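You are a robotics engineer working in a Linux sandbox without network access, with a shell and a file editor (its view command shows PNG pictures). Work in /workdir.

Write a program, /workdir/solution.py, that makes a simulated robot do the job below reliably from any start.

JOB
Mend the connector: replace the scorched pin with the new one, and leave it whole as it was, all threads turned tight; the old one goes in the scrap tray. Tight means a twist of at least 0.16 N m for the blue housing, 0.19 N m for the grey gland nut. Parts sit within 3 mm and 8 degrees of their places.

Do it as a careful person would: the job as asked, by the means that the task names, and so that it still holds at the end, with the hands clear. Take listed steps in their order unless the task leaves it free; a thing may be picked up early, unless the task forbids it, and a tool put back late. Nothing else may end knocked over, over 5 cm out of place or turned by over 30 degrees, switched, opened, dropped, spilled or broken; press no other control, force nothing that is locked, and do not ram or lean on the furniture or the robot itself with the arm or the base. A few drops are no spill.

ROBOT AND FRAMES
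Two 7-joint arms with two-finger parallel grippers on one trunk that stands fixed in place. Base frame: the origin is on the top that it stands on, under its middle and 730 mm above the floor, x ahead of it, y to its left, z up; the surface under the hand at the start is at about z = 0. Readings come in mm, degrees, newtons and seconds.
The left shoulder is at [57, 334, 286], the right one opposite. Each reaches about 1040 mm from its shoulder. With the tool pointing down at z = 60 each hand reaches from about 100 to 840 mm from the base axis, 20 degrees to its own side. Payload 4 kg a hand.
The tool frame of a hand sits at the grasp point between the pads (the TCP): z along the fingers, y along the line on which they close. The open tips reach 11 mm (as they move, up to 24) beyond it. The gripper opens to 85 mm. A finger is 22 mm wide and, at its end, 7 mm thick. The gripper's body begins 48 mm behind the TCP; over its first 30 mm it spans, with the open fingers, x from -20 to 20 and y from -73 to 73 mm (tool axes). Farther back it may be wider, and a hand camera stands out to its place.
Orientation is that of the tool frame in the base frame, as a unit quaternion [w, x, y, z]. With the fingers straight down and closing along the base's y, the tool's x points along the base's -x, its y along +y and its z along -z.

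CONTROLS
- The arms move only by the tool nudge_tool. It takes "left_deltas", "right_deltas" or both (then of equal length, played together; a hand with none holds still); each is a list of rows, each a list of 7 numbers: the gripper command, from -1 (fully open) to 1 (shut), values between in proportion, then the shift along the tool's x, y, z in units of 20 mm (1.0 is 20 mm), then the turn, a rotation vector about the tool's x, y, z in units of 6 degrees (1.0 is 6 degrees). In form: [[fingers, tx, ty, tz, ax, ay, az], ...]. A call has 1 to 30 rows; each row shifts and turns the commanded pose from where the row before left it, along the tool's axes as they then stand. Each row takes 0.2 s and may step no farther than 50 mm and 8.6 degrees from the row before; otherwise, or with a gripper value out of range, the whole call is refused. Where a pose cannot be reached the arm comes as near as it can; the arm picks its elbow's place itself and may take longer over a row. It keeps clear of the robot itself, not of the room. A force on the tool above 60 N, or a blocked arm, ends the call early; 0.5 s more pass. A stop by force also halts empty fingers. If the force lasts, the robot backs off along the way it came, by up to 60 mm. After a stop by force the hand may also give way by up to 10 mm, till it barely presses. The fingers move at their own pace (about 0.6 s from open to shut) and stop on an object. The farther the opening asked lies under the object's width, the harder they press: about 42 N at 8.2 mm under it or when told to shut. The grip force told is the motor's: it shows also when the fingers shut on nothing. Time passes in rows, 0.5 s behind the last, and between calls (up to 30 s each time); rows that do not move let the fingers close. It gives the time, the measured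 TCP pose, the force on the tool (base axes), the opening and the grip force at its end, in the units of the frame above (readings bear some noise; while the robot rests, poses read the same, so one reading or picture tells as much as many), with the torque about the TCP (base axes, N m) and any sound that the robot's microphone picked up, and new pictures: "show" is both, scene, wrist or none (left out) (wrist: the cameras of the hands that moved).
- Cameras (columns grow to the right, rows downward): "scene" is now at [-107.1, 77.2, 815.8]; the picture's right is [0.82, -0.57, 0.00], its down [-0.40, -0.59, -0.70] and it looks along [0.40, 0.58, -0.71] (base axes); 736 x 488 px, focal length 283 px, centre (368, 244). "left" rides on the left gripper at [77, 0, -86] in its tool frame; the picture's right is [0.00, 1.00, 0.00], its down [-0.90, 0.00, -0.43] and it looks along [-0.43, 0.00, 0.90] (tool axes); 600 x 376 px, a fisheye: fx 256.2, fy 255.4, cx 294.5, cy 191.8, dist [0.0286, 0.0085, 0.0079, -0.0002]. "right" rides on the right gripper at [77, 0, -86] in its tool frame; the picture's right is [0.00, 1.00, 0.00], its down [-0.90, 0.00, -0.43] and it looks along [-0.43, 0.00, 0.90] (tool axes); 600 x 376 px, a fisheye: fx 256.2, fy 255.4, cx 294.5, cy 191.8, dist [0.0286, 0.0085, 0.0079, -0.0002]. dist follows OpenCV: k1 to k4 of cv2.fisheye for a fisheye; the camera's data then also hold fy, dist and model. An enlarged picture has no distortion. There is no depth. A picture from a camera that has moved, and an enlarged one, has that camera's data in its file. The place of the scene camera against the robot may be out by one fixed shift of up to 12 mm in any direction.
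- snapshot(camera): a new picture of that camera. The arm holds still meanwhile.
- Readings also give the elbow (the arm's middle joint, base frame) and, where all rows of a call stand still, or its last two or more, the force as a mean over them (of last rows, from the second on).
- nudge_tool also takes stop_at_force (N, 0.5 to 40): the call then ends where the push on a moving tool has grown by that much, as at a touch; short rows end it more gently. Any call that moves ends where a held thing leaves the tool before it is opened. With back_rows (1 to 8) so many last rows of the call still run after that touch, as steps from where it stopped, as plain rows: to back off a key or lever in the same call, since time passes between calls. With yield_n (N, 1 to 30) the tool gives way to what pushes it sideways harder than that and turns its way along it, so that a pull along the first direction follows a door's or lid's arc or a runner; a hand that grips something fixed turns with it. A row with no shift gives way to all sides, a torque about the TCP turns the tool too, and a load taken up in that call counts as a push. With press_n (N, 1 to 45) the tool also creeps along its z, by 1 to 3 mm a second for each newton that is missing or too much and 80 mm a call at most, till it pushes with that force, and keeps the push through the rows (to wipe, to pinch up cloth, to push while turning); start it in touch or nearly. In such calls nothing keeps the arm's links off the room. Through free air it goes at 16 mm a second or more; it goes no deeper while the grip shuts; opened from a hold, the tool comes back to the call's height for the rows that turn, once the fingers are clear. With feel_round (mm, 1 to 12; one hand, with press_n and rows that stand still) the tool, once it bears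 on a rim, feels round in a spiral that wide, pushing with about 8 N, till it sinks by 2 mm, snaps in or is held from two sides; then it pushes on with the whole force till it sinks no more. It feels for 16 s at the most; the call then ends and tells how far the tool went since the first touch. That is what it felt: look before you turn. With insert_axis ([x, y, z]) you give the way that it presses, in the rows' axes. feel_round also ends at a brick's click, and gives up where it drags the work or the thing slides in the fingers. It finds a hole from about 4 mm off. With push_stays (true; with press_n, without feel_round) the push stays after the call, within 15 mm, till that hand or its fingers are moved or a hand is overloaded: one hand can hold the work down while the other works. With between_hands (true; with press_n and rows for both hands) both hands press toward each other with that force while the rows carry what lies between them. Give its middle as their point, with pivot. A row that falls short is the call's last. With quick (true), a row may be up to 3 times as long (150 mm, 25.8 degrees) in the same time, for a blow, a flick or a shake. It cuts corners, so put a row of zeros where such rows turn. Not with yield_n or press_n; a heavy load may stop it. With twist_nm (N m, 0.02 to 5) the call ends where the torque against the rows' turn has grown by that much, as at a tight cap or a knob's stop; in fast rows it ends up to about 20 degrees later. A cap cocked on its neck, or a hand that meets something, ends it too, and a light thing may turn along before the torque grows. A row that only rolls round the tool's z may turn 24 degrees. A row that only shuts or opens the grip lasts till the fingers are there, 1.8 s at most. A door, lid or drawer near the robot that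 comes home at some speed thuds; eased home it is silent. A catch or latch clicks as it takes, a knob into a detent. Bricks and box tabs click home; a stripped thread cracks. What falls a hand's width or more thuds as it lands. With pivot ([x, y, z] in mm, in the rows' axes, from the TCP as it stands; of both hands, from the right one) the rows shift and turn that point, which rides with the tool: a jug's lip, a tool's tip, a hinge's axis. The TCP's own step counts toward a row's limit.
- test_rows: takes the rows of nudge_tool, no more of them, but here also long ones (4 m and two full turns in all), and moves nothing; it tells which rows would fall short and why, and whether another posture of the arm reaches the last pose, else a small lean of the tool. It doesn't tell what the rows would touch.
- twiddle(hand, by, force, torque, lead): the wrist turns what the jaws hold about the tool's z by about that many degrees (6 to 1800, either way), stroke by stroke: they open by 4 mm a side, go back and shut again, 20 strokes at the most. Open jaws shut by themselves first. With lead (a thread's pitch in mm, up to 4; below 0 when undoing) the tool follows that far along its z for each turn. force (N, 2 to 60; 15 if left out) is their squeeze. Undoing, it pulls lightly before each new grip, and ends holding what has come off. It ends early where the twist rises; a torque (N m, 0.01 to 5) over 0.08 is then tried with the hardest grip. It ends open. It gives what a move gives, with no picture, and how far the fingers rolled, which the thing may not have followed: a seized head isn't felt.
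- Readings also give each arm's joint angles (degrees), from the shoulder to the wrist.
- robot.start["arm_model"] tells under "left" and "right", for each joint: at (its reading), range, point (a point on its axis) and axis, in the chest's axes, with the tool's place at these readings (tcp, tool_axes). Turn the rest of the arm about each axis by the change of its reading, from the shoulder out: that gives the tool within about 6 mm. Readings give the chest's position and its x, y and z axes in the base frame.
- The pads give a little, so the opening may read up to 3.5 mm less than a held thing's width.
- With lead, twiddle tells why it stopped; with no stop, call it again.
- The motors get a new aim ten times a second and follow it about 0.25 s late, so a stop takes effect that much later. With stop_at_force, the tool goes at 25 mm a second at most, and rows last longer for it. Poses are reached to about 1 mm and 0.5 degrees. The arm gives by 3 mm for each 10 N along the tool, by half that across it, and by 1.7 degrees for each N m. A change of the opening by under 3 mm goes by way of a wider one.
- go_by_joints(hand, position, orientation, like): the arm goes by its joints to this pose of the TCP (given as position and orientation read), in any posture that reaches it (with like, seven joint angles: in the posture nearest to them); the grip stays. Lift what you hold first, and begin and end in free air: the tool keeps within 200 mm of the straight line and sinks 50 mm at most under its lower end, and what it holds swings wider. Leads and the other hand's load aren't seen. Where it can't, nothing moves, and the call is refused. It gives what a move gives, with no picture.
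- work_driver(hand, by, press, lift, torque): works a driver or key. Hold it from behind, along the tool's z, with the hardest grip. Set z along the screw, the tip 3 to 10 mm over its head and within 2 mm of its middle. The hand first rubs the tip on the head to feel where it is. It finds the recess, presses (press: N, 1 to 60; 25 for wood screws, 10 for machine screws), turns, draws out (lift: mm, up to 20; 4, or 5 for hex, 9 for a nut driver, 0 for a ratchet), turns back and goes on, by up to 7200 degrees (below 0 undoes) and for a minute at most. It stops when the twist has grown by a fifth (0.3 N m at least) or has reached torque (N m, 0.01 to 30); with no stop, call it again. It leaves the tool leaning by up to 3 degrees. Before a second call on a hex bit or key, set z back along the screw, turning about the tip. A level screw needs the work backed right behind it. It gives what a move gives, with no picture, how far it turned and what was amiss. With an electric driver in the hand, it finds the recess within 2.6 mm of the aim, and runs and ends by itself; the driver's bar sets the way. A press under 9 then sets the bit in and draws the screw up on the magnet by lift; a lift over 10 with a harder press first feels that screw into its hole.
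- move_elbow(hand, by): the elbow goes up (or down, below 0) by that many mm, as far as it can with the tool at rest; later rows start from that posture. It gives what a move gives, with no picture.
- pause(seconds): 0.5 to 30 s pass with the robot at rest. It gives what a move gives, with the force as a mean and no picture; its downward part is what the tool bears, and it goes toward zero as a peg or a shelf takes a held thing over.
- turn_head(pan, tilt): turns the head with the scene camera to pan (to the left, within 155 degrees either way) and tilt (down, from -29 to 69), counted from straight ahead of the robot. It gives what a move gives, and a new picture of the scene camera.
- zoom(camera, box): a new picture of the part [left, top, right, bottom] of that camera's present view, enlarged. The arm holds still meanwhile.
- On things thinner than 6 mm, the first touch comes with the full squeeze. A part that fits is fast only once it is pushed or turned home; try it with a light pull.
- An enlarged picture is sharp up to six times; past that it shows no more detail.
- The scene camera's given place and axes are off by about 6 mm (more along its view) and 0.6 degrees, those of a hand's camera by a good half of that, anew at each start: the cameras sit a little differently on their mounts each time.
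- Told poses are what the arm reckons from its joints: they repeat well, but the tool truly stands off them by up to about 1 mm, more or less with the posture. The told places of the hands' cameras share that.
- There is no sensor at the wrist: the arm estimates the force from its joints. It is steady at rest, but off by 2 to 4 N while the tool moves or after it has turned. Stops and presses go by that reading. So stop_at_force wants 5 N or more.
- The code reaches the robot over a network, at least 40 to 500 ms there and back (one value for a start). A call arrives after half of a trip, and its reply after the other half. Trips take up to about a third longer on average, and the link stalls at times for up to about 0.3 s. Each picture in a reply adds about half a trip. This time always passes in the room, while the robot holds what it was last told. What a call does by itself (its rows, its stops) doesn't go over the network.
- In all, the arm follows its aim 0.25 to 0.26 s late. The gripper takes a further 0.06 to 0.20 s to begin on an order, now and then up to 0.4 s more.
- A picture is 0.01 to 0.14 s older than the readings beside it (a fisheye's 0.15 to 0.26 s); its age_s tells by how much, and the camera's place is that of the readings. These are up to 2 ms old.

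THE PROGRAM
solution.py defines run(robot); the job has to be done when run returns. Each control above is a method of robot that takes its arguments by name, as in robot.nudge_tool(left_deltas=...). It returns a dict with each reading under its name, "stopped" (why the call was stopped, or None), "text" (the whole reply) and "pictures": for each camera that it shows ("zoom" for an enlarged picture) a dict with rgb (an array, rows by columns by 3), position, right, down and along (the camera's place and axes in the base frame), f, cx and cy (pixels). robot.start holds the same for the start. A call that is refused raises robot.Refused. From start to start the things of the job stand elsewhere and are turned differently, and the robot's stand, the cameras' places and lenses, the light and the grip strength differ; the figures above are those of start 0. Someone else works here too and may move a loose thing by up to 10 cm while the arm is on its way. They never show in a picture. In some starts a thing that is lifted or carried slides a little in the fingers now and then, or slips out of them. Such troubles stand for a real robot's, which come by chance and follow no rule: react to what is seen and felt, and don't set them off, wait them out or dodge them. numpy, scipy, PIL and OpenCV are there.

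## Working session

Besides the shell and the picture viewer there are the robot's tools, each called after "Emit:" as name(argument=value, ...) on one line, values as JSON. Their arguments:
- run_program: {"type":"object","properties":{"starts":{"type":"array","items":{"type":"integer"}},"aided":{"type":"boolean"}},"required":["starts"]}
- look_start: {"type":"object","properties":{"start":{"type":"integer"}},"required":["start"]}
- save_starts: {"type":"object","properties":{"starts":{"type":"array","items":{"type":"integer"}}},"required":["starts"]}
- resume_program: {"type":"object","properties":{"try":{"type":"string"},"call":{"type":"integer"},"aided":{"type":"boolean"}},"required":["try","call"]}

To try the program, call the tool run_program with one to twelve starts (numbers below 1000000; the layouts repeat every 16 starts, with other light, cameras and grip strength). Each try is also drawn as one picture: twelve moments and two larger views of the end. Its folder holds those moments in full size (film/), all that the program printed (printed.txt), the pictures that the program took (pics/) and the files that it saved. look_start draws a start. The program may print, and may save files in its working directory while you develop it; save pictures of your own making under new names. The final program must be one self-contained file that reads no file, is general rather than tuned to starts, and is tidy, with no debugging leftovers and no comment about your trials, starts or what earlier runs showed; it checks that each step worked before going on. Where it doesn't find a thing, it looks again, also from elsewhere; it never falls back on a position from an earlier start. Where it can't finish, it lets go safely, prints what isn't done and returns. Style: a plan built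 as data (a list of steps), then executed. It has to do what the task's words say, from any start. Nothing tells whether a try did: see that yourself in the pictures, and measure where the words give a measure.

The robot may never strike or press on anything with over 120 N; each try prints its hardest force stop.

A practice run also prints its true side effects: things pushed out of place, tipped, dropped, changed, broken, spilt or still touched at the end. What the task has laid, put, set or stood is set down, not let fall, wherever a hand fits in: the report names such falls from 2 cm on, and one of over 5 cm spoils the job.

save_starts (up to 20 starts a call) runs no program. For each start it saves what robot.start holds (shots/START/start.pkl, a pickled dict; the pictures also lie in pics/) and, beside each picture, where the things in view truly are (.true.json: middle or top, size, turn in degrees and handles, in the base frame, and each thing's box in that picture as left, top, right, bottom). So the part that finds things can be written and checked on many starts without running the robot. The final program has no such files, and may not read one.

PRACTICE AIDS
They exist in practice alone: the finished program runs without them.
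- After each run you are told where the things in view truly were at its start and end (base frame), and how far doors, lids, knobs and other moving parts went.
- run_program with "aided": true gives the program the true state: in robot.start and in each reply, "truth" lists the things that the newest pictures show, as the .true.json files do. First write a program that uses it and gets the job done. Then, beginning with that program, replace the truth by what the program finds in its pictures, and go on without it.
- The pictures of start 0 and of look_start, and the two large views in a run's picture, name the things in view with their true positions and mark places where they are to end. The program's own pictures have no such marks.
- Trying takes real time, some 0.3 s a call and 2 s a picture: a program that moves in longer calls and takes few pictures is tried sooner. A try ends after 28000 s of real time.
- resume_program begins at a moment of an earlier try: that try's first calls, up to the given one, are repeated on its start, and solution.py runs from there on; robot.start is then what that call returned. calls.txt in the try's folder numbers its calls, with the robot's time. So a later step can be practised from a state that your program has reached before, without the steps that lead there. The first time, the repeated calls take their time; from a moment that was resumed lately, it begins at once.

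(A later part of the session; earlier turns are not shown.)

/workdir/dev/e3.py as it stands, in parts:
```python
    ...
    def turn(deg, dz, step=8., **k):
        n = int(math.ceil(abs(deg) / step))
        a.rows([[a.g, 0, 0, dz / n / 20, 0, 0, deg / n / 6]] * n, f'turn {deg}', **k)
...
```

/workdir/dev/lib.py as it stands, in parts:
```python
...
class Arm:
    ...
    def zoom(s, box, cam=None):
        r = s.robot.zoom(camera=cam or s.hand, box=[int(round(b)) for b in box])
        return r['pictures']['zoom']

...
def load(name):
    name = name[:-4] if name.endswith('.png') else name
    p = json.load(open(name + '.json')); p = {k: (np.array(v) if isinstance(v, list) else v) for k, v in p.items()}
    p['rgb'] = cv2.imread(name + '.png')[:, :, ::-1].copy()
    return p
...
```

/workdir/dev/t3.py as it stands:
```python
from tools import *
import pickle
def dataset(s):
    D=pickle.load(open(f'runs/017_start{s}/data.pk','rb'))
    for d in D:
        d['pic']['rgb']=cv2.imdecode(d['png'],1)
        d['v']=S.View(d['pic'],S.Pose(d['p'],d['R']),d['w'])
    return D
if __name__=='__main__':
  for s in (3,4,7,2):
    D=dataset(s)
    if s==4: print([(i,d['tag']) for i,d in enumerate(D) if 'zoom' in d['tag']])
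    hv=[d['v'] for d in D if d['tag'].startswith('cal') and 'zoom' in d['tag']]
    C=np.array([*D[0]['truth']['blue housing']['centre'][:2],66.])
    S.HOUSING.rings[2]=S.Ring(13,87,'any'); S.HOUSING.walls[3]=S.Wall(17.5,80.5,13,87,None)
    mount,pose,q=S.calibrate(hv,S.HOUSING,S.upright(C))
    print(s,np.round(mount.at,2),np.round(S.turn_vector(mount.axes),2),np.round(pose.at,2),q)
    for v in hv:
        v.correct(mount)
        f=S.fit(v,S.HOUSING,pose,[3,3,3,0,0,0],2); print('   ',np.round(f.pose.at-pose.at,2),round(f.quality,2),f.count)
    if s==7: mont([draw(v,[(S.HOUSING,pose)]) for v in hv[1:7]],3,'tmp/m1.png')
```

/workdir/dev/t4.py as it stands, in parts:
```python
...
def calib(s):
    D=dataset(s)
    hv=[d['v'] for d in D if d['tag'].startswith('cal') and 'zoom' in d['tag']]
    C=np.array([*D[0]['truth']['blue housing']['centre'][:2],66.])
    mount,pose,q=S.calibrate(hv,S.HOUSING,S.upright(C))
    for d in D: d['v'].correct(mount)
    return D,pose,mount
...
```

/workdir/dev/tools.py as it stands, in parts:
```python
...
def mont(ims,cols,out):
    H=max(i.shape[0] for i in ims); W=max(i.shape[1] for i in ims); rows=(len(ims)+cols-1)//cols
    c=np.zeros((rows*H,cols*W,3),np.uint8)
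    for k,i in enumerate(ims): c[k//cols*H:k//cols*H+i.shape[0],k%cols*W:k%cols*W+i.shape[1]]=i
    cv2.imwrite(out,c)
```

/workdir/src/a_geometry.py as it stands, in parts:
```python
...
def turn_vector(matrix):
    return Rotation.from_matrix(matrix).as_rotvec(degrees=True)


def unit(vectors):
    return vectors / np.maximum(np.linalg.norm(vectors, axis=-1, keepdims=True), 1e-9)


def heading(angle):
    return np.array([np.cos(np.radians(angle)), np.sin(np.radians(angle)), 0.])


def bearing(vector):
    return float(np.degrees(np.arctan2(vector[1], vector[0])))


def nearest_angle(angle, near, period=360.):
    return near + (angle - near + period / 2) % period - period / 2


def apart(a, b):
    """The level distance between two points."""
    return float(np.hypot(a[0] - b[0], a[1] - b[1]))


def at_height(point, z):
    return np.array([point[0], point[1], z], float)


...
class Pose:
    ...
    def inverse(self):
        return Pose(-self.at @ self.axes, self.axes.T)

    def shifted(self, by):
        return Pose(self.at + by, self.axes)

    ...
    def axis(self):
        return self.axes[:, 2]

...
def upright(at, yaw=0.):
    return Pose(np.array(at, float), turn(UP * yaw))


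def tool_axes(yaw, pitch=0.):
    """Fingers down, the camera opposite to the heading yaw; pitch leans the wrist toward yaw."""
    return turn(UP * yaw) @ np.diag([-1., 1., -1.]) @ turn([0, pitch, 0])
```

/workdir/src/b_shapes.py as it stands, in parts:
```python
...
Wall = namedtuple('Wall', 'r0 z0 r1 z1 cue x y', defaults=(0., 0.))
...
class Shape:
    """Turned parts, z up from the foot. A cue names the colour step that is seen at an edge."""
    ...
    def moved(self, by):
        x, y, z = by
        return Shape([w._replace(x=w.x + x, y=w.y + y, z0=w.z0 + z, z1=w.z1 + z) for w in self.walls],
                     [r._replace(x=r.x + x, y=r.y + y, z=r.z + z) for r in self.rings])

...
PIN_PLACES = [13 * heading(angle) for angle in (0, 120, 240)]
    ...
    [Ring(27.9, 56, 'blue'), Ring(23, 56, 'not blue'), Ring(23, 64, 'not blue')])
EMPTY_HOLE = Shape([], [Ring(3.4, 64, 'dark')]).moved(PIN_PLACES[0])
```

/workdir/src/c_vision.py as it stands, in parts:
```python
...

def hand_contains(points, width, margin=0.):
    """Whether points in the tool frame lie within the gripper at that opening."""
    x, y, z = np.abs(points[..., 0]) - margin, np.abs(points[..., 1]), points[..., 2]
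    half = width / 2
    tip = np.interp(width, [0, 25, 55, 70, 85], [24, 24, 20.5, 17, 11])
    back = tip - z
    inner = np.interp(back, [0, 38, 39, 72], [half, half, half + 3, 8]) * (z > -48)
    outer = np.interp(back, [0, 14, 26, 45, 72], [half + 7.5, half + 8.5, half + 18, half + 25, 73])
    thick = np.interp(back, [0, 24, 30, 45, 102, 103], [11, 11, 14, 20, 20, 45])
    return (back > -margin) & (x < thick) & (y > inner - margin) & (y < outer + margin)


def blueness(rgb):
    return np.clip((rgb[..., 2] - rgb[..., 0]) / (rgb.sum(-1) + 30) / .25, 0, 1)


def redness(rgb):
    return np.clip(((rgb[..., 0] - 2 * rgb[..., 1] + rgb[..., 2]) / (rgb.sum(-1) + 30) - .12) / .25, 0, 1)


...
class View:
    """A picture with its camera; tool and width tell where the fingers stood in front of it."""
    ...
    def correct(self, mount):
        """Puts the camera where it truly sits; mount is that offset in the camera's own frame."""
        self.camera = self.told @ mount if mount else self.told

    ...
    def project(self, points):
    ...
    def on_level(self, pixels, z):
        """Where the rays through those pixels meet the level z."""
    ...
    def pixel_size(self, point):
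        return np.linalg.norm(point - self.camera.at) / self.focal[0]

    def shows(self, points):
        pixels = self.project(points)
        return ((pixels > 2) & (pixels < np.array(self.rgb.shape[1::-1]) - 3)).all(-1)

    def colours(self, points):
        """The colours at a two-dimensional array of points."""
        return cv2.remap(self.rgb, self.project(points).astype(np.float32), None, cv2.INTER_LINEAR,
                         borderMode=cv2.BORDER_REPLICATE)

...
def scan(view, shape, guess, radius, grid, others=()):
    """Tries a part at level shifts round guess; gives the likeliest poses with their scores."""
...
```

```bash
cd /workdir && python3 - <<'E'
s=open('src/c_vision.py').read()
old=s[s.index("def hand_contains"):s.index("def blueness")]
new='''def finger_reach(width):
    """How far the fingertips stand beyond the TCP."""
    return float(np.interp(width, [25, 55, 70, 85], [24, 20.5, 17, 11]))


def hand_contains(points, width, margin=0.):
    """Whether points in the tool frame lie within the fingers, the gripper's body or its camera."""
    x, y, z = points[..., 0], np.abs(points[..., 1]), points[..., 2]
    half, back = width / 2, finger_reach(width) - z
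    inner = np.interp(back, [38, 39, 72], [half, half + 3, 8]) * (z > -48)
    outer = np.interp(back, [0, 14, 26, 45, 72], [half + 7.5, half + 8.5, half + 18, half + 25, 73])
    thick = np.interp(back, [24, 30, 45, 92, 102], [11, 14, 20, 20, 45])
    fingers = (back > -margin) & (np.abs(x) < thick + margin) & (y > inner - margin) & (y < outer + margin)
    return fingers | ((x > 0) & (x < 100 + margin) & (y < 28 + margin) & (z < -64 + margin))


def hand_corners(width):
    """Points that bound the hand from below, in the tool frame."""
    boxes = [(-11, 11, width / 2 + 8, finger_reach(width)), (-20, 20, 73, -48), (-45, 45, 45, -78), (20, 100, 28, -64)]
    return np.array([[x, y, z] for x0, x1, half, z in boxes for x in (x0, x1) for y in (-half, half)])


'''
s=s.replace(old,new)
open('src/c_vision.py','w').write(s)
E
cat > src/d_hand.py <<'E'

# ---------------------------------------------------------------- the hand

class Trouble(Exception):
    """Something went wrong that another attempt may mend."""


class Hand:
    """One arm with its camera. It keeps count of the commanded pose, which the rows add to."""

    def __init__(self, robot, side):
        self.robot, self.side = robot, side
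        self.yaw, self.wrist = 0., robot.start[side + '_joint angles'][6]
        self.read(robot.start)
        self.resync()
        self.asked_width = self.width
        self.lens = View(robot.start['pictures'][side])
        self.bracket = self.tool.inverse() @ self.lens.told
        self.mount = None
        self.easy_yaw = self.yaw + self.wrist

    def read(self, reply):
        w, x, y, z = reply[self.side + '_orientation']
        self.tool = Pose(np.array(reply[self.side + '_position'], float), Rotation.from_quat([x, y, z, w]).as_matrix())
        self.width = reply[self.side + '_width']
        self.stopped = reply.get('stopped')
        wrist = reply[self.side + '_joint angles'][6]
        self.wrist_turned, self.wrist = wrist - self.wrist, wrist

    def resync(self):
        """Takes the measured pose as the commanded one."""
        self.aim = self.tool
        self.yaw = nearest_angle(bearing(self.tool.axes[:, 1]) - 90, self.yaw - self.wrist_turned)
        self.pitch = float(np.degrees(np.arctan2(-self.tool.axis @ heading(self.yaw), -self.tool.axis[2])))

    def rows_through(self, poses):
        fingers = float(np.clip(1 - 2 * self.asked_width / 85, -1, 1))
        return [[fingers, *map(float, a.inner(b.at) / 20), *map(float, turn_vector(a.axes.T @ b.axes) / 6)]
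                for a, b in zip([self.aim, *poses], poses)]

    def path(self, at, yaw, pitch, pace, turn_pace=7.5):
        """Poses from the commanded one to that one, starting and ending gently."""
        askew = turn_vector(self.aim.axes @ tool_axes(self.yaw, self.pitch).T)
        length = np.linalg.norm(at - self.aim.at)
        angle = np.hypot(yaw - self.yaw, pitch - self.pitch) + np.linalg.norm(askew)
        shares = np.ones(max(1, int(np.ceil(max(length / pace, angle / turn_pace)))))
        if length / len(shares) > 8 or angle / len(shares) > 4:
            shares = np.r_[.5, shares[1:], .5, .2, .05]
        return [Pose(self.aim.at + s * (at - self.aim.at),
                     turn(askew * (1 - s)) @ tool_axes(self.yaw + s * (yaw - self.yaw), self.pitch + s * (pitch - self.pitch)))
                for s in np.cumsum(shares) / shares.sum()]

    def play(self, poses, **options):
        """Moves through the poses; tells whether the arm got to the last one."""
        for start in range(0, len(poses), 30):
            batch = poses[start:start + 30]
            self.read(self.robot.nudge_tool(**{self.side + '_deltas': self.rows_through(batch)}, **options))
            self.aim = batch[-1]
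            if (self.stopped or np.linalg.norm(self.tool.at - self.aim.at) > 6
                    or np.linalg.norm(turn_vector(self.tool.axes.T @ self.aim.axes)) > 4):
                self.resync()
                return False
            self.yaw = nearest_angle(bearing(self.aim.axes[:, 1]) - 90, self.yaw - self.wrist_turned)
        return True

    def move(self, at=None, yaw=None, pitch=None, pace=28.):
        """A move through free air."""
        at = self.aim.at if at is None else at
        yaw, pitch = self.yaw if yaw is None else yaw, self.pitch if pitch is None else pitch
        if not self.play(self.path(at, yaw, pitch, pace)):
            raise Trouble(self.stopped or 'the arm fell short')
        self.yaw, self.pitch = yaw, pitch

    def feel(self, by, pace, force=8.):
        """A straight move that ends at a touch; tells whether it went all the way."""
        start, yaw, pitch = self.aim, self.yaw, self.pitch
        count = max(1, int(np.ceil(np.linalg.norm(by) / pace)))
        free = self.play([start.shifted(by * (i + 1) / count) for i in range(count)], stop_at_force=force)
        if not free and 'as much as was asked' in (self.stopped or ''):
            self.aim = start.shifted(unit(by) * ((self.tool.at - start.at) @ unit(by)))
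            self.yaw, self.pitch = yaw, pitch
        return free

    def settle(self, point, goal, within=.45):
        """Brings a point of the tool frame over goal; it ends moving down, as the next move will."""
        for _ in range(5):
            miss = at_height(goal - self.tool.outer(point), 0)
            if np.linalg.norm(miss) < within:
                break
            level = self.aim.shifted(.8 * miss)
            if not self.play([level.shifted(2.5 * UP), level]):
                raise Trouble(self.stopped or 'the arm fell short')

    def reaches(self, at, yaw, pitch):
        rows = self.rows_through(self.path(at, yaw, pitch, 60, 15))
        return 'fall short' not in self.robot.test_rows(**{self.side + '_deltas': rows})['text']

    def fingers(self, width):
        """Opens to that width; 0 grips."""
        self.asked_width = width
        self.play([self.aim])

    def twiddle(self, **options):
        self.read(self.robot.twiddle(hand=self.side, **options))
        self.resync()
        self.asked_width = self.width

    def view(self, picture):
        view = View(picture, width=self.width, mount=self.mount)
        view.tool = self.tool = view.told @ self.bracket.inverse()
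        return view

    def snapshot(self):
        return self.view(self.robot.snapshot(camera=self.side)['pictures'][self.side])

    def look(self, point, radius):
        """An enlarged picture of what lies within radius of the point."""
        self.lens.told = self.tool @ self.bracket
        self.lens.correct(self.mount)
        size = np.array(self.lens.rgb.shape[1::-1])
        half = int(np.clip(radius / self.lens.pixel_size(point), size[0] / 12, size[1] / 2 - 1))
        u, v = (int(c) for c in np.clip(self.lens.project(point), half, size - half))
        return self.view(self.robot.zoom(camera=self.side, box=[u - half, v - half, u + half, v + half])['pictures']['zoom'])

E
cat > dev/t6.py <<'E'
from t4 import *
import time
for s in range(16):
    st=pickle.load(open(f'shots/{s}/start.pkl','rb'))
    out=[]
    for cam in ('left','scene','right'):
        v=S.View(st['pictures'][cam]); t=time.time()
        n,lab,stats,cen=cv2.connectedComponentsWithStats((S.blueness(v.rgb)>.5).astype(np.uint8))
        c=[]
        for i in range(1,n):
            P=v.on_level(cen[i],100); area=stats[i,4]*v.pixel_size(P)**2
            if 700<area<8000 and np.hypot(*P[:2])<1100:
                r=S.scan(v,S.HOUSING,S.upright(S.at_height(P,66)),30,max(2.5,v.pixel_size(P)))
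                if r: c.append((round(r[0][0],2),int(area),r[0][1].at[:2].round().tolist()))
        out.append((cam,sorted(c,reverse=True)[:3]))
    print(s,out)
E
python3 dev/t6.py
```

```text
0 [('left', [(0.57, 3272, [405.0, 625.0])]), ('scene', [(0.45, 2875, [398.0, 607.0]), (0.24, 1051, [814.0, 588.0]), (0.23, 951, [112.0, 6.0])]), ('right', [(0.39, 5171, [396.0, 587.0])])]
1 [('left', [(0.68, 1338, [398.0, 549.0]), (0.21, 973, [795.0, 541.0])]), ('scene', [(0.46, 3360, [403.0, 556.0]), (0.22, 1413, [811.0, 538.0]), (0.21, 783, [112.0, -39.0])]), ('right', [(0.42, 3794, [400.0, 549.0])])]
2 [('left', [(0.62, 1460, [398.0, 617.0]), (0.18, 905, [798.0, 627.0])]), ('scene', [(0.24, 1763, [795.0, 605.0])]), ('right', [(0.36, 5234, [403.0, 592.0])])]
3 [('left', [(0.65, 1300, [397.0, 549.0]), (0.19, 1039, [807.0, 540.0])]), ('scene', [(0.52, 3389, [392.0, 558.0]), (0.23, 1124, [803.0, 539.0])]), ('right', [(0.41, 4235, [395.0, 545.0])])]
4 [('left', [(0.75, 1216, [402.0, 550.0]), (0.18, 1114, [809.0, 564.0])]), ('scene', [(0.25, 990, [100.0, -52.0]), (0.24, 1437, [793.0, 509.0])]), ('right', [(0.55, 5070, [405.0, 556.0])])]
5 [('left', [(0.88, 1286, [403.0, 552.0]), (0.23, 1107, [879.0, 572.0])]), ('scene', [(0.53, 3356, [402.0, 532.0]), (0.25, 1121, [815.0, 516.0])]), ('right', [(0.4, 5298, [398.0, 544.0])])]
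6 [('left', [(0.6, 1528, [395.0, 548.0])]), ('scene', [(0.47, 3378, [404.0, 542.0]), (0.24, 1546, [811.0, 526.0])]), ('right', [(0.39, 4634, [396.0, 501.0])])]
7 [('left', [(0.71, 1207, [399.0, 547.0]), (0.15, 981, [771.0, 562.0])]), ('scene', [(0.23, 1093, [817.0, 545.0])]), ('right', [(0.4, 4737, [394.0, 535.0])])]
8 [('left', [(0.67, 1420, [399.0, 550.0]), (0.23, 984, [875.0, 569.0])]), ('scene', [(0.49, 3564, [388.0, 543.0]), (0.23, 1118, [797.0, 526.0])]), ('right', [(0.39, 4966, [393.0, 504.0])])]
9 [('left', [(0.69, 1208, [402.0, 544.0]), (0.19, 1041, [878.0, 543.0])]), ('scene', [(0.51, 3388, [391.0, 541.0]), (0.24, 1202, [800.0, 515.0])]), ('right', [(0.45, 4962, [397.0, 539.0])])]
10 [('left', [(0.66, 1398, [398.0, 546.0]), (0.2, 1085, [818.0, 534.0])]), ('scene', [(0.26, 1883, [392.0, 544.0]), (0.25, 1651, [830.0, 593.0]), (0.22, 725, [355.0, 320.0])]), ('right', [(0.43, 4650, [404.0, 547.0])])]
11 [('left', [(0.71, 1448, [400.0, 551.0]), (0.16, 962, [768.0, 540.0])]), ('scene', [(0.43, 3052, [398.0, 548.0]), (0.23, 958, [811.0, 536.0])]), ('right', [(0.39, 5529, [397.0, 553.0])])]
12 [('left', [(0.66, 1380, [396.0, 539.0]), (0.2, 1069, [807.0, 530.0])]), ('scene', [(0.43, 2847, [382.0, 532.0]), (0.25, 1031, [792.0, 510.0]), (0.22, 723, [104.0, -49.0])]), ('right', [(0.59, 4964, [394.0, 551.0])])]
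13 [('left', [(0.64, 1797, [400.0, 549.0]), (0.19, 1164, [814.0, 557.0])]), ('scene', [(0.45, 3358, [399.0, 543.0]), (0.23, 1390, [812.0, 522.0]), (0.23, 739, [113.0, -59.0])]), ('right', [(0.46, 5390, [399.0, 546.0])])]
14 [('left', [(0.7, 1896, [434.0, 576.0]), (0.18, 1044, [908.0, 577.0])]), ('scene', [(0.42, 3252, [422.0, 571.0]), (0.22, 1223, [826.0, 553.0])]), ('right', [(0.43, 5390, [429.0, 582.0])])]
15 [('left', [(0.69, 1397, [398.0, 544.0]), (0.2, 1012, [802.0, 569.0])]), ('scene', [(0.42, 2904, [396.0, 545.0]), (0.23, 873, [814.0, 534.0])]), ('right', [(0.38, 4838, [391.0, 548.0])])]
```

```bash
cd /workdir && cat >> src/b_shapes.py <<'E'
PLATE = Shape([Wall(72, 0, 72, 10, None)], [])
BLOCK = Shape([Wall(15, 0, 15, 30, None)], [])
TRAY = Shape([Wall(45, 0, 45, 22, None, x) for x in (-20, 20)], [])
TRAY_SIZE, TRAY_FLOOR = np.array([110., 80.]), 4.

E
python3 - <<'E'
s=open('/workdir/src/b_shapes.py').read()
s=s.replace("moved(PIN_PLACES[0])\n\nPLATE","moved(PIN_PLACES[0])\nPLATE"); open('/workdir/src/b_shapes.py','w').write(s)
E
cat >> src/c_vision.py <<'E'

def level_grid(centre, half, step):
    ticks = np.arange(-half, half + 1., step)
    return centre + np.stack([*np.meshgrid(ticks, ticks), np.zeros((len(ticks),) * 2)], -1)


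def bare_board(views, centre):
    """Points of the board round the connector, and how far the bare wood reaches round each."""
    grid = level_grid(centre, 300, 3)
    ring = np.abs(np.linalg.norm(grid - centre, axis=-1) - 94) < 6
    bare = np.zeros(ring.shape, bool)
    for view in views:
        logs, shown = np.log(view.colours(grid) + 8), view.shows(grid)
        tint = np.stack([logs[..., 0] - logs[..., 1], logs[..., 1] - logs[..., 2], logs[..., 1]], -1)
        bare |= shown & (np.abs(tint - np.median(tint[ring & shown], 0)) < [.1, .25, .8]).all(-1)
    bare = cv2.morphologyEx(cv2.medianBlur(bare.astype(np.uint8), 3), cv2.MORPH_OPEN, np.ones((5, 5)))
    labels = cv2.connectedComponents(bare)[1]
    bare = np.isin(labels, labels[ring]) & (bare > 0)
    room = 3 * cv2.distanceTransform(np.pad(bare, 1).astype(np.uint8), cv2.DIST_L2, 5)[1:-1, 1:-1]
    return grid[bare], room[bare]


def find_tray(view, centre, half):
    """The pose of the red tray near centre, a point of the board, or None."""
    grid = level_grid(centre + UP * TRAY.height, half, 2)
    red = ((redness(view.colours(grid)) > .35) & view.shows(grid)).astype(np.uint8)
    count, labels = cv2.connectedComponents(cv2.morphologyEx(red, cv2.MORPH_CLOSE, np.ones((5, 5))))
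    for label in range(1, count):
        points = grid[labels == label][:, :2].astype(np.float32)
        middle, size, angle = cv2.minAreaRect(points)
        if (np.abs(np.sort(size)[::-1] - TRAY_SIZE - 3) < 12).all() and 4 * len(points) > .75 * size[0] * size[1]:
            return upright(at_height(middle, centre[2]), angle + 90 * (size[0] < size[1]))
    return None

E
cat > dev/t7.py <<'E'
from t4 import *
import time
ims=[]
for s in (3,4,7,2):
    D,pose,mount=calib(s); C=S.at_height(pose.at,pose.at[2]-56)
    vs=[d['v'] for d in D if d['tag'].endswith('190 0')]
    t=time.time(); P,room=S.bare_board(vs,C)
    im=np.zeros((400,400,3),np.uint8); ij=((P-C)[:,:2]/1.5+200).astype(int).clip(0,398)
    for (i,j),r in zip(ij,room): im[399-j-1:399-j+1,i:i+2]=(min(255,80+r*2),)*3
    ims.append(im)
    print(s,time.time()-t,[(lambda x: x and (x.at.round(1).tolist(),round(x.yaw)))(S.find_tray(v,C,280)) for v in vs+[D[0]['v'],D[19]['v']]])
    sh=S.NEW_PIN+S.BLOCK.moved([0,0,-2])
    for v in vs:
        t=time.time(); r=S.scan(v,sh,S.upright(C+[0,0,2]),220,1.3,[(S.HOUSING,pose)])
        print('   ',[(round(a,2),(b.at-C)[:2].round().tolist()) for a,b in r[:4]],[ (k,round(a,2)) for k,(a,b) in enumerate(r) if S.apart(b.at-C,[-46,-124])<4],round(time.time()-t,1))
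mont(ims,4,'tmp/m1.png')
E
python3 dev/t7.py
```

```text
3 0.07837295532226562 [([253.1, 471.5, 9.5], 45), ([254.6, 474.0, 9.5], 45), ([255.6, 472.0, 9.5], 45), None, ([253.1, 472.5, 9.5], 45), ([249.6, 470.0, 9.5], 45)]
    [(0.89, [-46.0, -124.0]), (0.67, [178.0, 29.0]), (0.63, [-177.0, -61.0]), (0.62, [-20.0, -177.0])] [(0, 0.89)] 1.3
    [(0.74, [-179.0, 20.0]), (0.71, [32.0, -166.0]), (0.66, [-123.0, -15.0]), (0.65, [193.0, -0.0])] [(4, 0.63)] 1.1
    [(0.78, [210.0, -3.0]), (0.75, [24.0, 172.0]), (0.67, [-46.0, -123.0]), (0.67, [-174.0, -29.0])] [(2, 0.67)] 1.5
    [(0.7, [-26.0, 180.0]), (0.68, [134.0, 218.0]), (0.67, [179.0, -22.0]), (0.64, [-46.0, -123.0])] [(3, 0.64)] 1.3
4 0.06808018684387207 [([255.4, 472.7, 9.9], 45), ([257.4, 473.7, 9.9], 45), ([258.4, 471.7, 9.9], 45), None, ([255.9, 474.2, 9.9], 45), ([252.4, 470.7, 9.9], 45)]
    [(0.89, [-46.0, -124.0]), (0.67, [218.0, 21.0]), (0.65, [180.0, 26.0]), (0.64, [-177.0, -60.0])] [(0, 0.89)] 1.0
    [(0.81, [25.0, -206.0]), (0.8, [-198.0, 20.0]), (0.77, [-46.0, -124.0]), (0.75, [-180.0, 23.0])] [(2, 0.77)] 1.2
    [(0.82, [21.0, 192.0]), (0.73, [210.0, -3.0]), (0.72, [23.0, 180.0]), (0.7, [-46.0, -123.0])] [(3, 0.7)] 1.4
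    [(0.85, [198.0, -20.0]), (0.71, [-46.0, -124.0]), (0.69, [180.0, -22.0]), (0.63, [-28.0, 180.0])] [(1, 0.71)] 1.4
7 0.06444358825683594 [([252.8, 472.8, 9.2], 45), ([255.8, 475.8, 9.2], 45), ([256.3, 472.3, 9.2], 45), None, ([254.3, 474.3, 9.2], 45), ([250.8, 470.8, 9.2], 45)]
    [(0.81, [-47.0, -124.0]), (0.63, [174.0, 24.0]), (0.6, [209.0, -34.0]), (0.59, [119.0, -214.0])] [(0, 0.81)] 1.3
    [(0.66, [28.0, -163.0]), (0.66, [-172.0, 25.0]), (0.66, [-220.0, -37.0]), (0.64, [-122.0, -14.0])] [(5, 0.6)] 1.3
    [(0.74, [212.0, -7.0]), (0.73, [26.0, 172.0]), (0.72, [-174.0, -25.0]), (0.66, [-46.0, -124.0])] [(3, 0.66)] 1.0
    [(0.74, [-24.0, 178.0]), (0.67, [170.0, -26.0]), (0.64, [-47.0, -124.0]), (0.61, [37.0, 218.0])] [(2, 0.64)] 1.0
2 0.08646821975708008 [([253.4, 542.1, 9.4], 45), ([256.4, 545.1, 9.4], 45), ([256.9, 541.6, 9.4], 45), None, ([255.4, 544.1, 9.4], 45), ([250.9, 540.6, 9.4], 45)]
    [(0.78, [-47.0, -124.0]), (0.62, [-25.0, -180.0]), (0.6, [170.0, 25.0]), (0.6, [-179.0, -61.0])] [(0, 0.78)] 1.4
    [(0.75, [-177.0, 24.0]), (0.72, [29.0, -163.0]), (0.65, [-220.0, -38.0]), (0.65, [194.0, -0.0])] [(5, 0.62)] 1.4
    [(0.75, [24.0, 172.0]), (0.74, [211.0, -4.0]), (0.69, [-170.0, -28.0]), (0.64, [-212.0, 32.0])] [] 1.4
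    [(0.73, [-26.0, 180.0]), (0.67, [171.0, -25.0]), (0.63, [33.0, 216.0]), (0.61, [126.0, -11.0])] [] 1.4
```

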